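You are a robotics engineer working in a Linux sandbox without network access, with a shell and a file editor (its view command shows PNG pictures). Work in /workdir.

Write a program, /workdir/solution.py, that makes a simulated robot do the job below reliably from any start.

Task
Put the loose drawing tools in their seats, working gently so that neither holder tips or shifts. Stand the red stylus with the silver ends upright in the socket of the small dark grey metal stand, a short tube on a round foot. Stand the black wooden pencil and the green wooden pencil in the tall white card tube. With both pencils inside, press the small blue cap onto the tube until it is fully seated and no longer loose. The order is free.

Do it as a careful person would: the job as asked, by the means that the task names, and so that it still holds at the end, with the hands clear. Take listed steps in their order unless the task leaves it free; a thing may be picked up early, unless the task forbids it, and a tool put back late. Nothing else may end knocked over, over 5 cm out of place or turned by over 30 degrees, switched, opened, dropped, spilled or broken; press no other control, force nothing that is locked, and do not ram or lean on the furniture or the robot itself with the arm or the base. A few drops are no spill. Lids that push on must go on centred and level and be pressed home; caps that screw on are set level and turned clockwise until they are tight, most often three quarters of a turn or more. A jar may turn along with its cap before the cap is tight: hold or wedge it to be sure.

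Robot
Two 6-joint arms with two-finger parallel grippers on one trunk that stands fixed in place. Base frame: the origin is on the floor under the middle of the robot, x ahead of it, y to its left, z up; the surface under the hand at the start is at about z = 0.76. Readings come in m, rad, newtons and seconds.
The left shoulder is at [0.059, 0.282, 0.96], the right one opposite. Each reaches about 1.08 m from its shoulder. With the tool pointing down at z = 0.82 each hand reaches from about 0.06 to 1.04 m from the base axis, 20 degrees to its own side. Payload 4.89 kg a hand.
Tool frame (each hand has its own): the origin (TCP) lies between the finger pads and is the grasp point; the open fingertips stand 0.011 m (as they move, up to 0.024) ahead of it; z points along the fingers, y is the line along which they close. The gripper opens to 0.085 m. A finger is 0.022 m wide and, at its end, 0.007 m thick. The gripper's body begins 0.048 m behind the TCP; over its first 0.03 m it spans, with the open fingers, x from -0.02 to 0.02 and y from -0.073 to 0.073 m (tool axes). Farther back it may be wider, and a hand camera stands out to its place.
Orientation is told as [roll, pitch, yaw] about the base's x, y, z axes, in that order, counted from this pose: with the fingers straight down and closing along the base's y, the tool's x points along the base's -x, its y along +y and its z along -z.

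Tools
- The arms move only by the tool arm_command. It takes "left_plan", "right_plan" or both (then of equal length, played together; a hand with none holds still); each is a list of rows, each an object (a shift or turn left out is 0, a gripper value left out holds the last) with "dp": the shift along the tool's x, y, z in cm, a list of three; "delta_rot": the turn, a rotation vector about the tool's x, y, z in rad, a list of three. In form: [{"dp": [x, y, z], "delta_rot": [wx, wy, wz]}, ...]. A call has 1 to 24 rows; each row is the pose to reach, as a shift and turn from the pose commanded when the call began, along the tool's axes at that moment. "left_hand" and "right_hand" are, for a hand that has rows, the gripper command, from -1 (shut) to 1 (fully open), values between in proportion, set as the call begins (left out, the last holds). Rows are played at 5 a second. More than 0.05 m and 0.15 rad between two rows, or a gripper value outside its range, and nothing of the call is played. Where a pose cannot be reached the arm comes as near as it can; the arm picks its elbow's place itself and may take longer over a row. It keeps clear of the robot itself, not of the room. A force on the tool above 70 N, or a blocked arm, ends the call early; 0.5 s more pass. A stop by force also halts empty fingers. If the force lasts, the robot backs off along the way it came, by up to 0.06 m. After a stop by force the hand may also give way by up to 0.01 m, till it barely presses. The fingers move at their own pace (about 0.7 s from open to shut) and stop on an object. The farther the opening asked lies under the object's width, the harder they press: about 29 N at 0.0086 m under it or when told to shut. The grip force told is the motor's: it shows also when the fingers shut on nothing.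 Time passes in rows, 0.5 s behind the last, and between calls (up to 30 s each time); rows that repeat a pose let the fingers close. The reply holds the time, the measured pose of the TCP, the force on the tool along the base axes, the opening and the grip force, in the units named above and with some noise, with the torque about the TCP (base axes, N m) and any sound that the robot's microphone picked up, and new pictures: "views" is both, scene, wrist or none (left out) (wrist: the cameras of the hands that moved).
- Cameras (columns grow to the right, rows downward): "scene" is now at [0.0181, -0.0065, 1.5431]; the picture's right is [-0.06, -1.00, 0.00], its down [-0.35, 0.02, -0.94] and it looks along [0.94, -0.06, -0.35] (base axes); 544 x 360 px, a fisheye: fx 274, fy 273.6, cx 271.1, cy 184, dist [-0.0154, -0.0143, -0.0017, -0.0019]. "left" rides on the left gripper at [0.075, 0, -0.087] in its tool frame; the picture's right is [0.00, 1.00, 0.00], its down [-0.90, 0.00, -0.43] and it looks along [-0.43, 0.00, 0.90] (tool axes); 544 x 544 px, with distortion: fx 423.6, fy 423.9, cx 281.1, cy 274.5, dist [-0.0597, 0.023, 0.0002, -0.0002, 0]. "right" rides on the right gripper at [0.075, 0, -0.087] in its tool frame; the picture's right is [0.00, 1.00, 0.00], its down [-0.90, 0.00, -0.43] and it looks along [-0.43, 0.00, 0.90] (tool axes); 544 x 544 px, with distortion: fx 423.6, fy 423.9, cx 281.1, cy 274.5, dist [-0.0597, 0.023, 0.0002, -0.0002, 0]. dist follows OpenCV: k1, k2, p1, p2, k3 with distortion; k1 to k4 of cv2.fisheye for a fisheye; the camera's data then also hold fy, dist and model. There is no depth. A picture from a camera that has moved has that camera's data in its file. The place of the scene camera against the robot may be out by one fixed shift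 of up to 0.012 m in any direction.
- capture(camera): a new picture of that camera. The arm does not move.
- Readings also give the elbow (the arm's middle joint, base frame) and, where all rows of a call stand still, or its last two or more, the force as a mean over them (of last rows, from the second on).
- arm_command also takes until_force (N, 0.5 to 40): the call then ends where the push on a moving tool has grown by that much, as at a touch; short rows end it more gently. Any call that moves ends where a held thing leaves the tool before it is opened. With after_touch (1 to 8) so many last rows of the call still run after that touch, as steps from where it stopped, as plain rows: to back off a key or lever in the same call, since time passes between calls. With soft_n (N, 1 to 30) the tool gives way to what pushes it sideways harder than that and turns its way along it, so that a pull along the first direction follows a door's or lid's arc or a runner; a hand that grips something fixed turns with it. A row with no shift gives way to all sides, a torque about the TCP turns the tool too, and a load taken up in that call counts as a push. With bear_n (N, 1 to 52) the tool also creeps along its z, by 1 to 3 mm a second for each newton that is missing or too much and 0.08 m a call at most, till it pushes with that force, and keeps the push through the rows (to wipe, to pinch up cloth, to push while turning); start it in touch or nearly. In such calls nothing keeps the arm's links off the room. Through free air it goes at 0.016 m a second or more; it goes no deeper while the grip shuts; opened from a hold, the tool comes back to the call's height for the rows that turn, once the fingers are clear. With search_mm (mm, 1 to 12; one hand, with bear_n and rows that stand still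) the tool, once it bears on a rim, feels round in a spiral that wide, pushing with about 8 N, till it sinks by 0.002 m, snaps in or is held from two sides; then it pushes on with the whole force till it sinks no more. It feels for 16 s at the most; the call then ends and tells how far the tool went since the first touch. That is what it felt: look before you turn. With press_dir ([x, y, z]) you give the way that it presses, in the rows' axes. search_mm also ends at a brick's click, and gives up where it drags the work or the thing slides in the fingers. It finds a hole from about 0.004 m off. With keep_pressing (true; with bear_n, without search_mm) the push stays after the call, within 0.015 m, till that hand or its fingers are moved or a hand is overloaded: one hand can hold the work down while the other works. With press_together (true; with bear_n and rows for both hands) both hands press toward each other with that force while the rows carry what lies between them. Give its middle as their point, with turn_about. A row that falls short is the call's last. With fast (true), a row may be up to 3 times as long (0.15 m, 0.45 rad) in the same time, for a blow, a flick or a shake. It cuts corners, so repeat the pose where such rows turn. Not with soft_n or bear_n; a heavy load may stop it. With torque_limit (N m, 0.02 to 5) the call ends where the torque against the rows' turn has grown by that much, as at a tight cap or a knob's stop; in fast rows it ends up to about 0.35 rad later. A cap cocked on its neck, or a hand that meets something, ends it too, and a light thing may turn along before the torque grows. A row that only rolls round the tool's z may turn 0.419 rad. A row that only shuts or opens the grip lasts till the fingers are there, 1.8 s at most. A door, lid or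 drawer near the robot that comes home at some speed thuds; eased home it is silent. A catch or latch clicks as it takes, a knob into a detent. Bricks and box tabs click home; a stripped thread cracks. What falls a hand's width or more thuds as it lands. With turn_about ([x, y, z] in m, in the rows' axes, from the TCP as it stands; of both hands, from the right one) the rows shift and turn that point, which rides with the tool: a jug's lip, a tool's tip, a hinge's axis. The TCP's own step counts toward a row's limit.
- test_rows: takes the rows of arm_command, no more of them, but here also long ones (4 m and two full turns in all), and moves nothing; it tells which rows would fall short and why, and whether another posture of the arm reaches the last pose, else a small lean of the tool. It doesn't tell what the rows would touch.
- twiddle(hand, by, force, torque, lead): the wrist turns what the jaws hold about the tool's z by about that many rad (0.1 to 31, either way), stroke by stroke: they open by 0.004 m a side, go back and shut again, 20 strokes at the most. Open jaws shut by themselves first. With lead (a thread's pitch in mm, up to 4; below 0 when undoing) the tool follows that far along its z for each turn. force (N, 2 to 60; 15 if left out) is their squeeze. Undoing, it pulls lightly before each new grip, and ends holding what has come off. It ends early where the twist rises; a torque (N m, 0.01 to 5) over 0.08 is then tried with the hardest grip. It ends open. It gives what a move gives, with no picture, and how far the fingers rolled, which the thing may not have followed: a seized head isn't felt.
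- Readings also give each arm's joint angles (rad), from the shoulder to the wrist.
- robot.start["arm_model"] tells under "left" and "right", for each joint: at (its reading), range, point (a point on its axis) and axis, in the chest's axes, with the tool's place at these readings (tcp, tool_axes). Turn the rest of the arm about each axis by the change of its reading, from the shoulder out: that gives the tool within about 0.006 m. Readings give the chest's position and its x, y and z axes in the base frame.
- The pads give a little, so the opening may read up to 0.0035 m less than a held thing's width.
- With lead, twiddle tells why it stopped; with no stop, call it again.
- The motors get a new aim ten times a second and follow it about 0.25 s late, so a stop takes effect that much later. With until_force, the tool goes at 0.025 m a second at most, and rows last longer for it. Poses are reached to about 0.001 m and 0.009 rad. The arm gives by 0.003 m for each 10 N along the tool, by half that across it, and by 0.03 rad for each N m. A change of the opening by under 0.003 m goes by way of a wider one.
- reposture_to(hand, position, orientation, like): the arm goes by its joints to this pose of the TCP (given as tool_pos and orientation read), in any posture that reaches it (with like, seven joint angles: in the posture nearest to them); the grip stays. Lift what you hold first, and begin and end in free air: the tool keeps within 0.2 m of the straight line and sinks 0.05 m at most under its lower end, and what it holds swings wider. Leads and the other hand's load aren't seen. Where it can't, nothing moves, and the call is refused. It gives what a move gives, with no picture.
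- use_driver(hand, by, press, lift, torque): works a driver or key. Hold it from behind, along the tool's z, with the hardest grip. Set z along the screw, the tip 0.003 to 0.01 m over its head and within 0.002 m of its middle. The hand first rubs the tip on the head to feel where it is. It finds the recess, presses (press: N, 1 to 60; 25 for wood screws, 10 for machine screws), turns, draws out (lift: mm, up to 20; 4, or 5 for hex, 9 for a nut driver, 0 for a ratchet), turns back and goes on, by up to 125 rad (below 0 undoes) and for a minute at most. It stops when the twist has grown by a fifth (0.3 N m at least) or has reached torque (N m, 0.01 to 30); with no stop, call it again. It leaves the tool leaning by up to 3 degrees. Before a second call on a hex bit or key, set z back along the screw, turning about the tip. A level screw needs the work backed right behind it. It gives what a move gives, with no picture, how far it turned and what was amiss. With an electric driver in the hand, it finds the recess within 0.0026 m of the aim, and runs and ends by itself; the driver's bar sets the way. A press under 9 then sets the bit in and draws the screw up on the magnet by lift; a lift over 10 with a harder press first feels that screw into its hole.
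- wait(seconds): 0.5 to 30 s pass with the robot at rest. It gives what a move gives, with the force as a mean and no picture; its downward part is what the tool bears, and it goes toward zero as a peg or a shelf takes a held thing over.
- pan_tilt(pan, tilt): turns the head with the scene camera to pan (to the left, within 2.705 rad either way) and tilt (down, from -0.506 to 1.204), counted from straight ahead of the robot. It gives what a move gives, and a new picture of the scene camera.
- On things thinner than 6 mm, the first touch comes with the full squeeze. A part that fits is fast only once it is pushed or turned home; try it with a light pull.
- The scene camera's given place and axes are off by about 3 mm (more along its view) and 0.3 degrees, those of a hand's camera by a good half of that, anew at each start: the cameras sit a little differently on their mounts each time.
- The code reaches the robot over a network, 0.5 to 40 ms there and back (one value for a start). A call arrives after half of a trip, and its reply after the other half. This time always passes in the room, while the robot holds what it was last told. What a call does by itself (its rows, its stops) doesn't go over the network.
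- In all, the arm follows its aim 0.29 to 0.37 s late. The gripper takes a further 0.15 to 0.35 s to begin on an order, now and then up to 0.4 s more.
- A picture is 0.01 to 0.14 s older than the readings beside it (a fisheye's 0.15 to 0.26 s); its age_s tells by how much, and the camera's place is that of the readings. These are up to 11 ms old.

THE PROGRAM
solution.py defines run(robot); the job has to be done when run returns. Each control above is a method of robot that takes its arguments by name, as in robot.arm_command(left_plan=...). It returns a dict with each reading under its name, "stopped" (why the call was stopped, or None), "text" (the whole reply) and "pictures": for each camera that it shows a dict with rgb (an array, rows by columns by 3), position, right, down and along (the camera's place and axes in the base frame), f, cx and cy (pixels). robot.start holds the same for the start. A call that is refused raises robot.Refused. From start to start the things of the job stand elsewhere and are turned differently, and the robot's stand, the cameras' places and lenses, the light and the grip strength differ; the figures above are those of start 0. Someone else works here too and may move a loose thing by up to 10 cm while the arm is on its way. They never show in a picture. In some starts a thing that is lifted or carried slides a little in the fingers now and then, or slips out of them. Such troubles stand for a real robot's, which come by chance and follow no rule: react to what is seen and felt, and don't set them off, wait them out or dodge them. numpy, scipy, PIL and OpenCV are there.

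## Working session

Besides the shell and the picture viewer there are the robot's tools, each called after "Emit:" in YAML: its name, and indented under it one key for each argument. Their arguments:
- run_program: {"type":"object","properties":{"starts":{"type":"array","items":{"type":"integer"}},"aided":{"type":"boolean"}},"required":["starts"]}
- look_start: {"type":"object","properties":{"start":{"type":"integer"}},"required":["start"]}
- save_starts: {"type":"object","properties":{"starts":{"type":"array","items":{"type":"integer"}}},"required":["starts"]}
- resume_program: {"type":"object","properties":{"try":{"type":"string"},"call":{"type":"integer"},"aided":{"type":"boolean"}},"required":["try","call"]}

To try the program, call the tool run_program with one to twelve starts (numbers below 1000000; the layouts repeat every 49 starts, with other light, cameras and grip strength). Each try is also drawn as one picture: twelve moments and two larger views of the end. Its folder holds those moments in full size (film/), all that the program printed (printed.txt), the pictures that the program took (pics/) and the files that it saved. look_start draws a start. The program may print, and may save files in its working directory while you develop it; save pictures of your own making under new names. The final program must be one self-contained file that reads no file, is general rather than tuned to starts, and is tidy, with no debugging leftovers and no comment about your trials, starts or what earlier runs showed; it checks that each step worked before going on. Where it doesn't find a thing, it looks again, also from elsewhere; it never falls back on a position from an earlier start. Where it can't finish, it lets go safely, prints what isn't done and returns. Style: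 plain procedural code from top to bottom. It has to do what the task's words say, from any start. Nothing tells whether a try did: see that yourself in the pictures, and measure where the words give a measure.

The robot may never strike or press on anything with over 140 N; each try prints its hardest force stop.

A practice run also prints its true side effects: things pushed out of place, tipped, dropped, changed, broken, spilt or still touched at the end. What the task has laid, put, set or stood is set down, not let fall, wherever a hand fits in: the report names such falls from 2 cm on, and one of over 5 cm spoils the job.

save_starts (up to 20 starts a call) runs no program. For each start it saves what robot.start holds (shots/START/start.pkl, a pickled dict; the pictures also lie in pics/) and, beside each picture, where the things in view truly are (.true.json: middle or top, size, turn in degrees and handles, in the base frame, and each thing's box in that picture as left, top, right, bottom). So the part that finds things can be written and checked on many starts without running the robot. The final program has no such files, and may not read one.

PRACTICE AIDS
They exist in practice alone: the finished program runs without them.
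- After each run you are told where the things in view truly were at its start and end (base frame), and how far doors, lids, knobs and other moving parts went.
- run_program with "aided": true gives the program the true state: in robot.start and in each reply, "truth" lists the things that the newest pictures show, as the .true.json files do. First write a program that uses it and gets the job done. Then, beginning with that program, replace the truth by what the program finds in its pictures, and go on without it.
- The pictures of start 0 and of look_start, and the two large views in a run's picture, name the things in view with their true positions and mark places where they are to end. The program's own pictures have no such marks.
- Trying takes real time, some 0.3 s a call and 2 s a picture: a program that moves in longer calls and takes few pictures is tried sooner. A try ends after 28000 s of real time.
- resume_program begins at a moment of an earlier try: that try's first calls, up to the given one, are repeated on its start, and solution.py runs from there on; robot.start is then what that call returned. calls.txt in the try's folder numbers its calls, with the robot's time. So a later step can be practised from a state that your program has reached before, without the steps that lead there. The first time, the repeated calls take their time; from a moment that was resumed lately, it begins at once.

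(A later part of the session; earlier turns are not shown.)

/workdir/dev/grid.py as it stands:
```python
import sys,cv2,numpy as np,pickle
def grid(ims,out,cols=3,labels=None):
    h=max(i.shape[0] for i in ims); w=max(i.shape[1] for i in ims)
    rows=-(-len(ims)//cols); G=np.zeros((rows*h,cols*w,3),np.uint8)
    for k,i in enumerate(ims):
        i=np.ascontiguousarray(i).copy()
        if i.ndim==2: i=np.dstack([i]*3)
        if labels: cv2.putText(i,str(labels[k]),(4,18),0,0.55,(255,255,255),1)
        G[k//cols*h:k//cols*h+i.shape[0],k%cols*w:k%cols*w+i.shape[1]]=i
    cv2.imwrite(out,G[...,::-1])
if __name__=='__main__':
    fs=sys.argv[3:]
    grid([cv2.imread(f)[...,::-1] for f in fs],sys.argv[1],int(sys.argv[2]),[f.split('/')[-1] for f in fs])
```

Emit:
run_program:
  starts: [8]
  aided: true

```text
start 8: the program ran to its end; ended at 312 s after 130 calls; force stops 0; side effects: none; picture: runs/011_start8/film.png
truly, at the start (base frame, m): stylus middle [0.625, -0.032, 0.765], turned 160.0 degrees; stylus stand top [0.692, 0.112, 0.768], turned -179.0 degrees; drawing pencil middle [0.826, 0.201, 0.764], turned -104.0 degrees; pencil tube top [0.671, -0.401, 0.764], turned -90.0 degrees; drawing pencil middle [0.755, 0.5, 0.764], turned -107.0 degrees; card tube middle [0.671, -0.401, 0.86], turned -90.0 degrees; blue cap middle [0.62, -0.2, 0.765], turned -90.0 degrees; stylus stand middle [0.692, 0.112, 0.785], turned -179.0 degrees
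truly, at the end (base frame, m): stylus middle [0.687, 0.112, 0.829], turned -156.0 degrees; stylus stand top [0.692, 0.112, 0.768], turned -179.0 degrees; pencil tube top [0.671, -0.401, 0.764], turned -89.0 degrees; card tube middle [0.671, -0.401, 0.86], turned -89.0 degrees
truly, parts that move: trackpad slides from 0 (shut) to 1 (open) mm: -0 at the start, -0 to -0 on the way, -0 at the end
.96]
        truth blue cap [0.695, -0.409, 1.014] yaw -105.0 tilt 0 [1.009, 1.02]
[87 t=222]   find tube pt [ 0.6712 -0.4017  0.96  ] ax [0. 0. 1.] sc 0.89 mid [ 0.6712 -0.4017  0.86  ] 0.0s
        truth card tube [0.671, -0.401, 0.86] yaw -90.0 tilt 0 [0.76, 0.96]
[87 t=222]   rim [ 0.6714 -0.4018  0.9593] load pt [-0.0025 -0.      0.0223] ax [ 0.091 -0.    -0.996] sc 1.00
[96 t=238]   let go at [ 0.6716 -0.4021  0.9897] F [-0.3, -0.7, 5.4] w 0.0343
[103 t=248]    stop: stopped in row 20 (right hand): the force on the tool changed by as much as was asked; the commanded pose now lies on the row's line, as far along as the tool got | heard: snap right [0.6634, -0.4001, 0.9866] F [0.0, -0.6, 2.9] w 0.0225
[107 t=258]   cap fit pt [ 0.6725 -0.402   0.9614] ax [0. 0. 1.] sc 0.43 was pt [ 0.6712 -0.4017  0.962 ] ax [0. 0. 1.] sc 1.00 0.0s
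        truth card tube [0.671, -0.401, 0.86] yaw -89.0 tilt 0 [0.76, 0.96]
        truth blue cap [0.671, -0.401, 0.957] yaw -107.0 tilt 0 [0.952, 0.962]
[107 t=258] CHECK cap_is_home cap True None
[107 t=258] PICK stylus right [ 0.6112 -0.0253  0.7856] z [ 0.67 -0.23 -0.71] cost 1.87
[110 t=266]   find stylus pt [ 0.6817 -0.0509  0.7645] ax [ 0.94  -0.342  0.   ] sc 0.84 mid [ 0.6248 -0.0302  0.7645] 0.4s
        truth stylus [0.625, -0.032, 0.765] yaw 160.0 tilt 3 [0.76, 0.77]
[115 t=276]   picked w=0.0090 pt [ 0.038  -0.      0.0686] ax [0.706 0.    0.708] sc 1.00
[117 t=283]   over [0.6806 0.0921 0.9034] z [ 0.35  0.61 -0.71] w 0.009
[120 t=288]   held rod pt [0.6909 0.1087 0.8282] ax [-0.007 -0.006 -1.   ] sc 0.62 mid [0.6913 0.109  0.8887] | load [ 0.039  -0.0002  0.068 ] [0.713 0.006 0.701] was [ 0.038  -0.      0.0686] [0.706 0.    0.708] 0.2s
        truth stylus [0.689, 0.11, 0.887] yaw 177.0 tilt 90 [0.826, 0.948]
[120 t=288]   find stand pt [0.692  0.1123 0.81  ] ax [0. 0. 1.] sc 0.80 mid [0.692  0.1123 0.785 ] 0.0s
        truth stylus stand [0.692, 0.112, 0.785] yaw -179.0 tilt 0 [0.76, 0.81]
[122 t=290]    stop: stopped in row 14 (right hand): the force on the tool changed by as much as was asked; the commanded pose now lies on the row's line, as far along as the tool got | heard: None right [0.6817, 0.0937, 0.8444] F [-0.1, 1.5, 1.4] w 0.009
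[122 t=293]   let go at [0.6818 0.0945 0.845 ] F [-0.1, 1.5, 1.4] w 0.009
[127 t=300] CHECK stylus_stands stylus True pt [0.6929 0.1128 0.769 ] ax [ 0.062  0.036 -0.997] sc 0.43
[127 t=300]   park left
[128 t=305]   park right
All four things are seated.
[130 t=312] end
```

```bash
cd /workdir && cat runs/011_start8/printed.txt | head -90; ls runs/011_start8; python3 dev/grid.py viz/a.png 2 runs/011_start8/dbg_*rod.png
```

```text
[0 t=0] SEEK black pencil None
[0 t=0] SURVEY
[0 t=0]   park right
[15 t=25]   park left
[30 t=51]   find tube pt [ 0.6707 -0.4016  0.96  ] ax [0. 0. 1.] sc 0.68 mid [ 0.6707 -0.4016  0.86  ] 2.5s
[30 t=51]   find stand pt [0.6913 0.1107 0.81  ] ax [0. 0. 1.] sc 0.70 mid [0.6913 0.1107 0.785 ] 1.9s
[30 t=51]   find black pencil pt [0.8041 0.1156 0.764 ] ax [-0.243 -0.97   0.   ] sc 0.65 mid [0.825 0.199 0.764] 3.4s
[30 t=51]   find green pencil pt [0.7294 0.4177 0.764 ] ax [-0.295 -0.955  0.   ] sc 0.81 mid [0.7548 0.4998 0.764 ] 3.3s
[30 t=51]   find cap pt [ 0.6189 -0.2005  0.77  ] ax [0. 0. 1.] sc 0.97 mid [ 0.6189 -0.2005  0.765 ] 0.1s
[30 t=51]   find stylus pt [ 0.6822 -0.05    0.7645] ax [ 0.945 -0.328  0.   ] sc 0.82 mid [ 0.6251 -0.0302  0.7645] 3.5s
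[30 t=51]   surveyed 25s cpu, edge 0.526 {'left': array([-0.0009,  0.0015, -0.003 , -0.0014,  0.0026,  0.0004,  0.0003, -0.0012, -0.0001]), 'right': array([-0.0007,  0.001 ,  0.0031,  0.0019,  0.0006, -0.0013,  0.0001,  0.0008,  0.0006])}
[30 t=51] PICK black pencil left [0.8461 0.2834 0.7849] z [ 0.  0. -1.] cost 1.43
[32 t=79]   find black pencil pt [0.8063 0.1157 0.764 ] ax [-0.236 -0.972  0.   ] sc 0.55 mid [0.8266 0.1993 0.764 ] 0.5s
        truth drawing pencil [0.826, 0.201, 0.764] yaw -104.0 tilt 0 [0.76, 0.768]
        truth drawing pencil [0.755, 0.5, 0.764] yaw -107.0 tilt 0 [0.76, 0.768]
[37 t=90]   picked w=0.0077 pt [0.1725 0.     0.021 ] ax [1.    0.    0.002] sc 1.00
[37 t=90]   park right
[40 t=102]   over [ 0.6653 -0.3816  1.1626] z [ 0.26 -0.97 -0.  ] w 0.0077
[43 t=105]   held rod pt [ 0.6701 -0.4009  0.9898] ax [-0.001  0.001 -1.   ] sc 0.49 mid [ 0.6702 -0.401   1.0758] | load [0.1731 0.0001 0.0198] [ 1.    -0.001  0.   ] was [0.1725 0.     0.021 ] [1.    0.    0.002] 0.3s
        truth drawing pencil [0.67, -0.4, 1.076] yaw 16.0 tilt 90 [0.99, 1.162]
        truth drawing pencil [0.755, 0.5, 0.764] yaw -107.0 tilt 0 [0.76, 0.768]
[43 t=105]   find tube pt [ 0.671  -0.4016  0.96  ] ax [0. 0. 1.] sc 0.62 mid [ 0.671  -0.4016  0.86  ] 0.1s
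        truth card tube [0.671, -0.401, 0.86] yaw -90.0 tilt 0 [0.76, 0.96]
[46 t=116]   let go at [ 0.6657 -0.3825  0.9727] F [0.2, 0.0, -0.1] w 0.0077
[49 t=121]   park left
[53 t=136]   erasers [[-0.0085, 0.007, -0.0]] tube pt [ 0.6708 -0.4016  0.96  ] ax [0. 0. 1.] sc 0.52
[53 t=136] CHECK pencil_is_in black pencil True None
[53 t=136] PICK green pencil left [0.7805 0.583  0.7849] z [ 0.  0. -1.] cost 1.44
[55 t=141]   find green pencil pt [0.7299 0.4166 0.764 ] ax [-0.29  -0.957  0.   ] sc 0.66 mid [0.7549 0.4989 0.764 ] 0.5s
        truth drawing pencil [0.667, -0.398, 0.85] yaw -40.0 tilt 93 [0.764, 0.936]
        truth drawing pencil [0.755, 0.5, 0.764] yaw -107.0 tilt 0 [0.76, 0.768]
[60 t=151]   picked w=0.0067 pt [0.1732 0.     0.021 ] ax [ 1. -0. -0.] sc 1.00
[60 t=151]   park right
[63 t=165]   over [ 0.6656 -0.3812  1.1632] z [ 0.26 -0.97  0.  ] w 0.0067
[66 t=168]   held rod pt [ 0.6682 -0.4013  0.9893] ax [-0.014 -0.004 -1.   ] sc 0.46 mid [ 0.6694 -0.401   1.0753] | load [ 0.1739 -0.0013  0.0197] [ 1.    -0.013 -0.   ] was [0.1732 0.     0.021 ] [ 1. -0. -0.] 0.2s
        truth drawing pencil [0.667, -0.398, 0.85] yaw -40.0 tilt 93 [0.764, 0.936]
        truth drawing pencil [0.67, -0.4, 1.076] yaw -161.0 tilt 90 [0.99, 1.162]
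[66 t=168]   find tube pt [ 0.6709 -0.4017  0.96  ] ax [0. 0. 1.] sc 0.58 mid [ 0.6709 -0.4017  0.86  ] 0.0s
        truth card tube [0.671, -0.401, 0.86] yaw -90.0 tilt 0 [0.76, 0.96]
[70 t=181]   let go at [ 0.6609 -0.3894  0.9749] F [1.1, 0.6, -0.4] w 0.0067
[73 t=186]   park left
[77 t=201]   erasers [[-0.008, 0.007, -0.0], [-0.0115, 0.0, -0.0]] tube pt [ 0.6706 -0.4012  0.96  ] ax [0. 0. 1.] sc 0.52
[77 t=201] CHECK pencil_is_in green pencil True None
[77 t=201] PICK cap right [ 0.6189 -0.2005  0.7893] z [ 0.  0. -1.] cost 0.02
[79 t=208]   find cap pt [ 0.6201 -0.2004  0.77  ] ax [0. 0. 1.] sc 0.96 mid [ 0.6201 -0.2004  0.765 ] 0.0s
        truth blue cap [0.62, -0.2, 0.765] yaw -90.0 tilt 0 [0.76, 0.77]
[85 t=218]   picked w=0.0343 pt [-0.     -0.      0.0196] ax [ 0.  0. -1.] sc 1.00
[86 t=222]   over [ 0.695  -0.4082  1.0396] z [ 0.  0. -1.] w 0.0343
[87 t=222]   cap fit pt [ 0.6971 -0.41    1.017 ] ax [-0.092  0.019  0.996] sc 0.34 was pt [ 0.695  -0.4082  1.0196] ax [-0.004 -0.002  1.   ] sc 1.00 0.0s
        truth card tube [0.671, -0.401, 0.86] yaw -90.0 tilt 0 [0.76, 0.96]
        truth blue cap [0.695, -0.409, 1.014] yaw -105.0 tilt 0 [1.009, 1.02]
[87 t=222]   find tube pt [ 0.6712 -0.4017  0.96  ] ax [0. 0. 1.] sc 0.89 mid [ 0.6712 -0.4017  0.86  ] 0.0s
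        truth card tube [0.671, -0.401, 0.86] yaw -90.0 tilt 0 [0.76, 0.96]
[87 t=222]   rim [ 0.6714 -0.4018  0.9593] load pt [-0.0025 -0.      0.0223] ax [ 0.091 -0.    -0.996] sc 1.00
[96 t=238]   let go at [ 0.6716 -0.4021  0.9897] F [-0.3, -0.7, 5.4] w 0.0343
[103 t=248]    stop: stopped in row 20 (right hand): the force on the tool changed by as much as was asked; the commanded pose now lies on the row's line, as far along as the tool got | heard: snap right [0.6634, -0.4001, 0.9866] F [0.0, -0.6, 2.9] w 0.0225
[107 t=258]   cap fit pt [ 0.6725 -0.402   0.9614] ax [0. 0. 1.] sc 0.43 was pt [ 0.6712 -0.4017  0.962 ] ax [0. 0. 1.] sc 1.00 0.0s
        truth card tube [0.671, -0.401, 0.86] yaw -89.0 tilt 0 [0.76, 0.96]
        truth blue cap [0.671, -0.401, 0.957] yaw -107.0 tilt 0 [0.952, 0.962]
[107 t=258] CHECK cap_is_home cap True None
[107 t=258] PICK stylus right [ 0.6112 -0.0253  0.7856] z [ 0.67 -0.23 -0.71] cost 1.87
[110 t=266]   find stylus pt [ 0.6817 -0.0509  0.7645] ax [ 0.94  -0.342  0.   ] sc 0.84 mid [ 0.6248 -0.0302  0.7645] 0.4s
        truth stylus [0.625, -0.032, 0.765] yaw 160.0 tilt 3 [0.76, 0.77]
[115 t=276]   picked w=0.0090 pt [ 0.038  -0.      0.0686] ax [0.706 0.    0.708] sc 1.00
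[117 t=283]   over [0.6806 0.0921 0.9034] z [ 0.35  0.61 -0.71] w 0.009
[120 t=288]   held rod pt [0.6909 0.1087 0.8282] ax [-0.007 -0.006 -1.   ] sc 0.62 mid [0.6913 0.109  0.8887] | load [ 0.039  -0.0002  0.068 ] [0.713 0.006 0.701] was [ 0.038  -0.      0.0686] [0.706 0.    0.708] 0.2s
        truth stylus [0.689, 0.11, 0.887] yaw 177.0 tilt 90 [0.826, 0.948]
[120 t=288]   find stand pt [0.692  0.1123 0.81  ] ax [0. 0. 1.] sc 0.80 mid [0.692  0.1123 0.785 ] 0.0s
        truth stylus stand [0.692, 0.112, 0.785] yaw -179.0 tilt 0 [0.76, 0.81]
[122 t=290]    stop: stopped in row 14 (right hand): the force on the tool changed by as much as was asked; the commanded pose now lies on the row's line, as far along as the tool got | heard: None right [0.6817, 0.0937, 0.8444] F [-0.1, 1.5, 1.4] w 0.009
[122 t=293]   let go at [0.6818 0.0945 0.845 ] F [-0.1, 1.5, 1.4] w 0.009
[127 t=300] CHECK stylus_stands stylus True pt [0.6929 0.1128 0.769 ] ax [ 0.062  0.036 -0.997] sc 0.43
[127 t=300]   park left
[128 t=305]   park right
All four things are seated.
[130 t=312] end
calls.txt
dbg_01_rod.png
dbg_02_erasers.png
dbg_03_rod.png
dbg_04_erasers.png
dbg_05_cap.png
dbg_06_cap.png
dbg_07_rod.png
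dbg_map30.png
film
film.png
pics
printed.txt
solution.py
```

View /workdir/runs/011_start8/film.png

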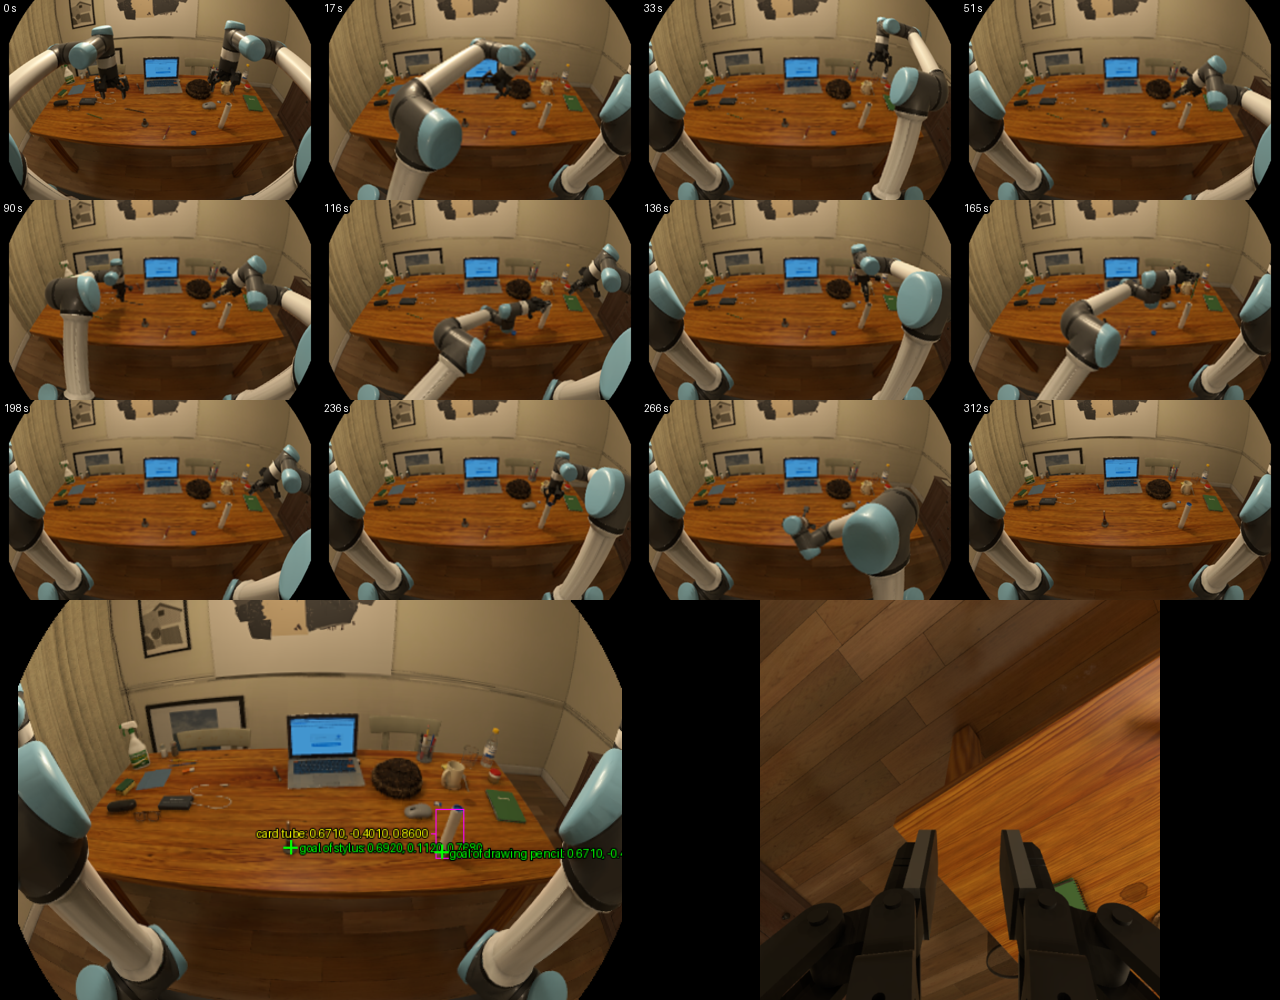

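```bash
cd /workdir && cat > dev/sheet.py <<'EOF'
import sys,glob,cv2,numpy as np
# sheet.py out.png cols size files...   (splits wide debug pictures into squares)
out,cols,size=sys.argv[1],int(sys.argv[2]),int(sys.argv[3]); tiles=[]
for f in sys.argv[4:]:
    im=cv2.imread(f); h=im.shape[0]
    for x in range(0,im.shape[1]-h+1,h):
        t=cv2.resize(im[:,x:x+h],(size,size),interpolation=cv2.INTER_AREA)
        cv2.putText(t,f.split('/')[1].replace('start','s')+' '+f.split('/')[-1][:-4].replace('dbg_',''),(3,size-6),0,0.42,(0,255,255),1); tiles.append(t)
while len(tiles)%cols: tiles.append(np.zeros((size,size,3),np.uint8))
cv2.imwrite(out,np.vstack([np.hstack(tiles[i:i+cols]) for i in range(0,len(tiles),cols)]))
EOF
python3 dev/sheet.py viz/a.png 4 380 runs/011_start8/dbg_0*.png
```

```text
(no output)
```

View /workdir/viz/a.png

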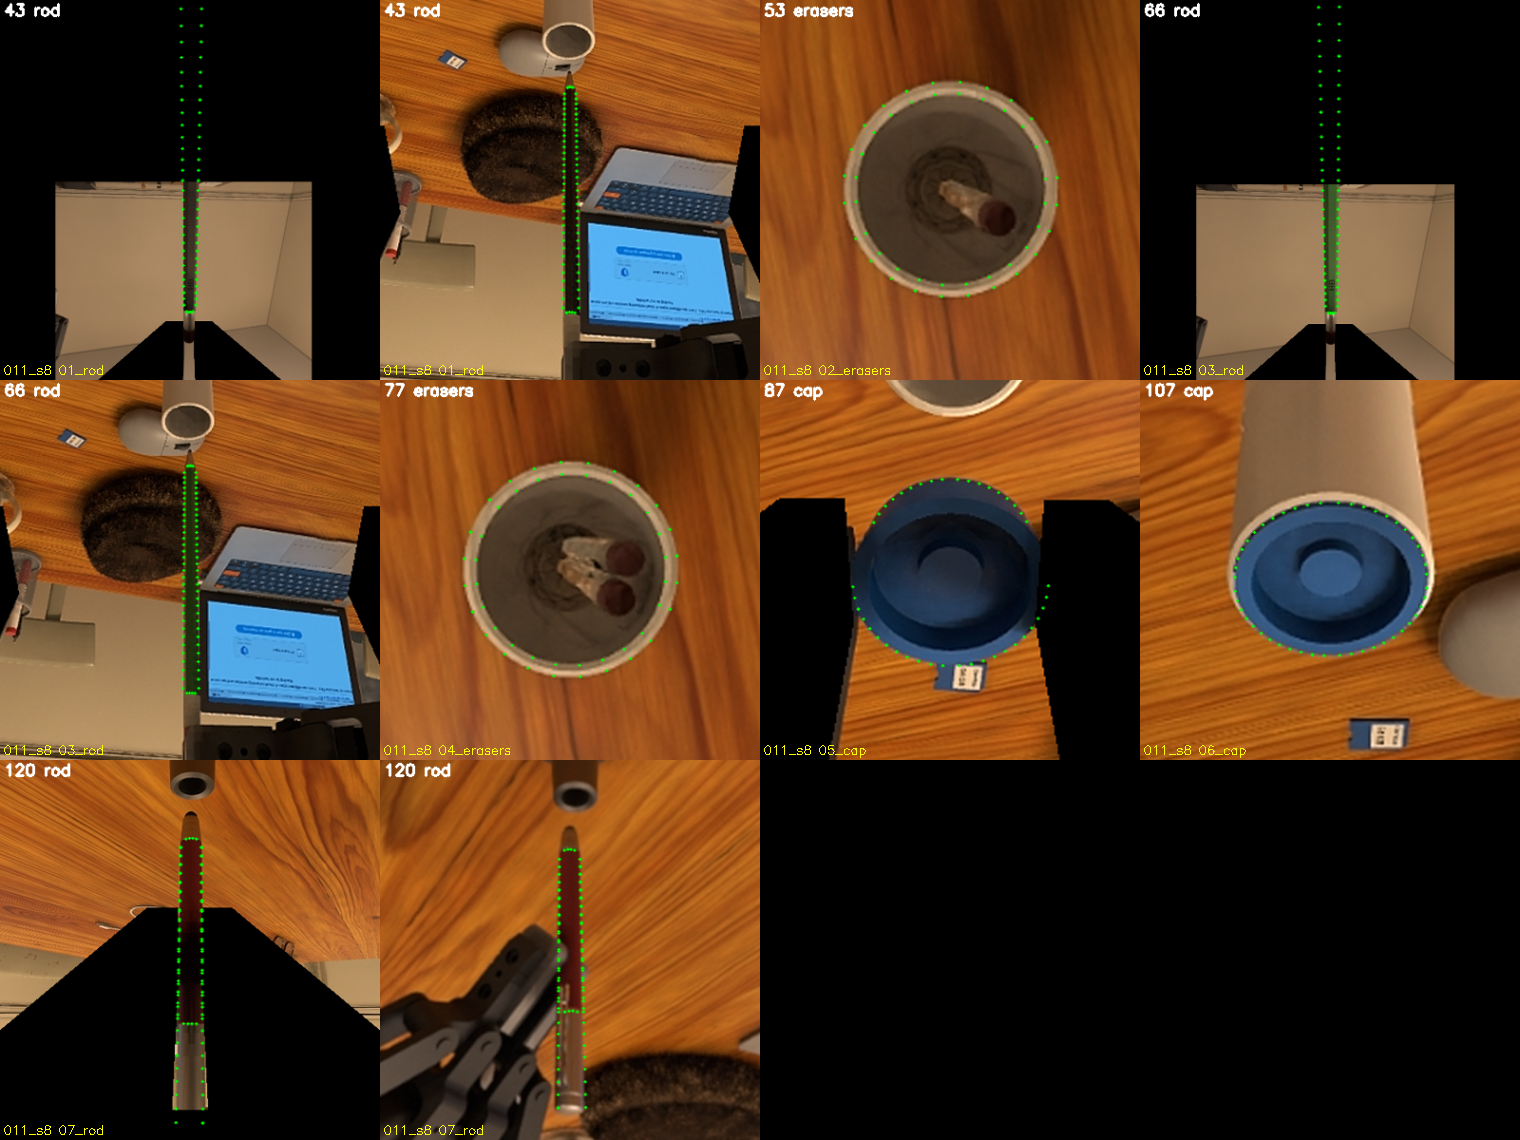

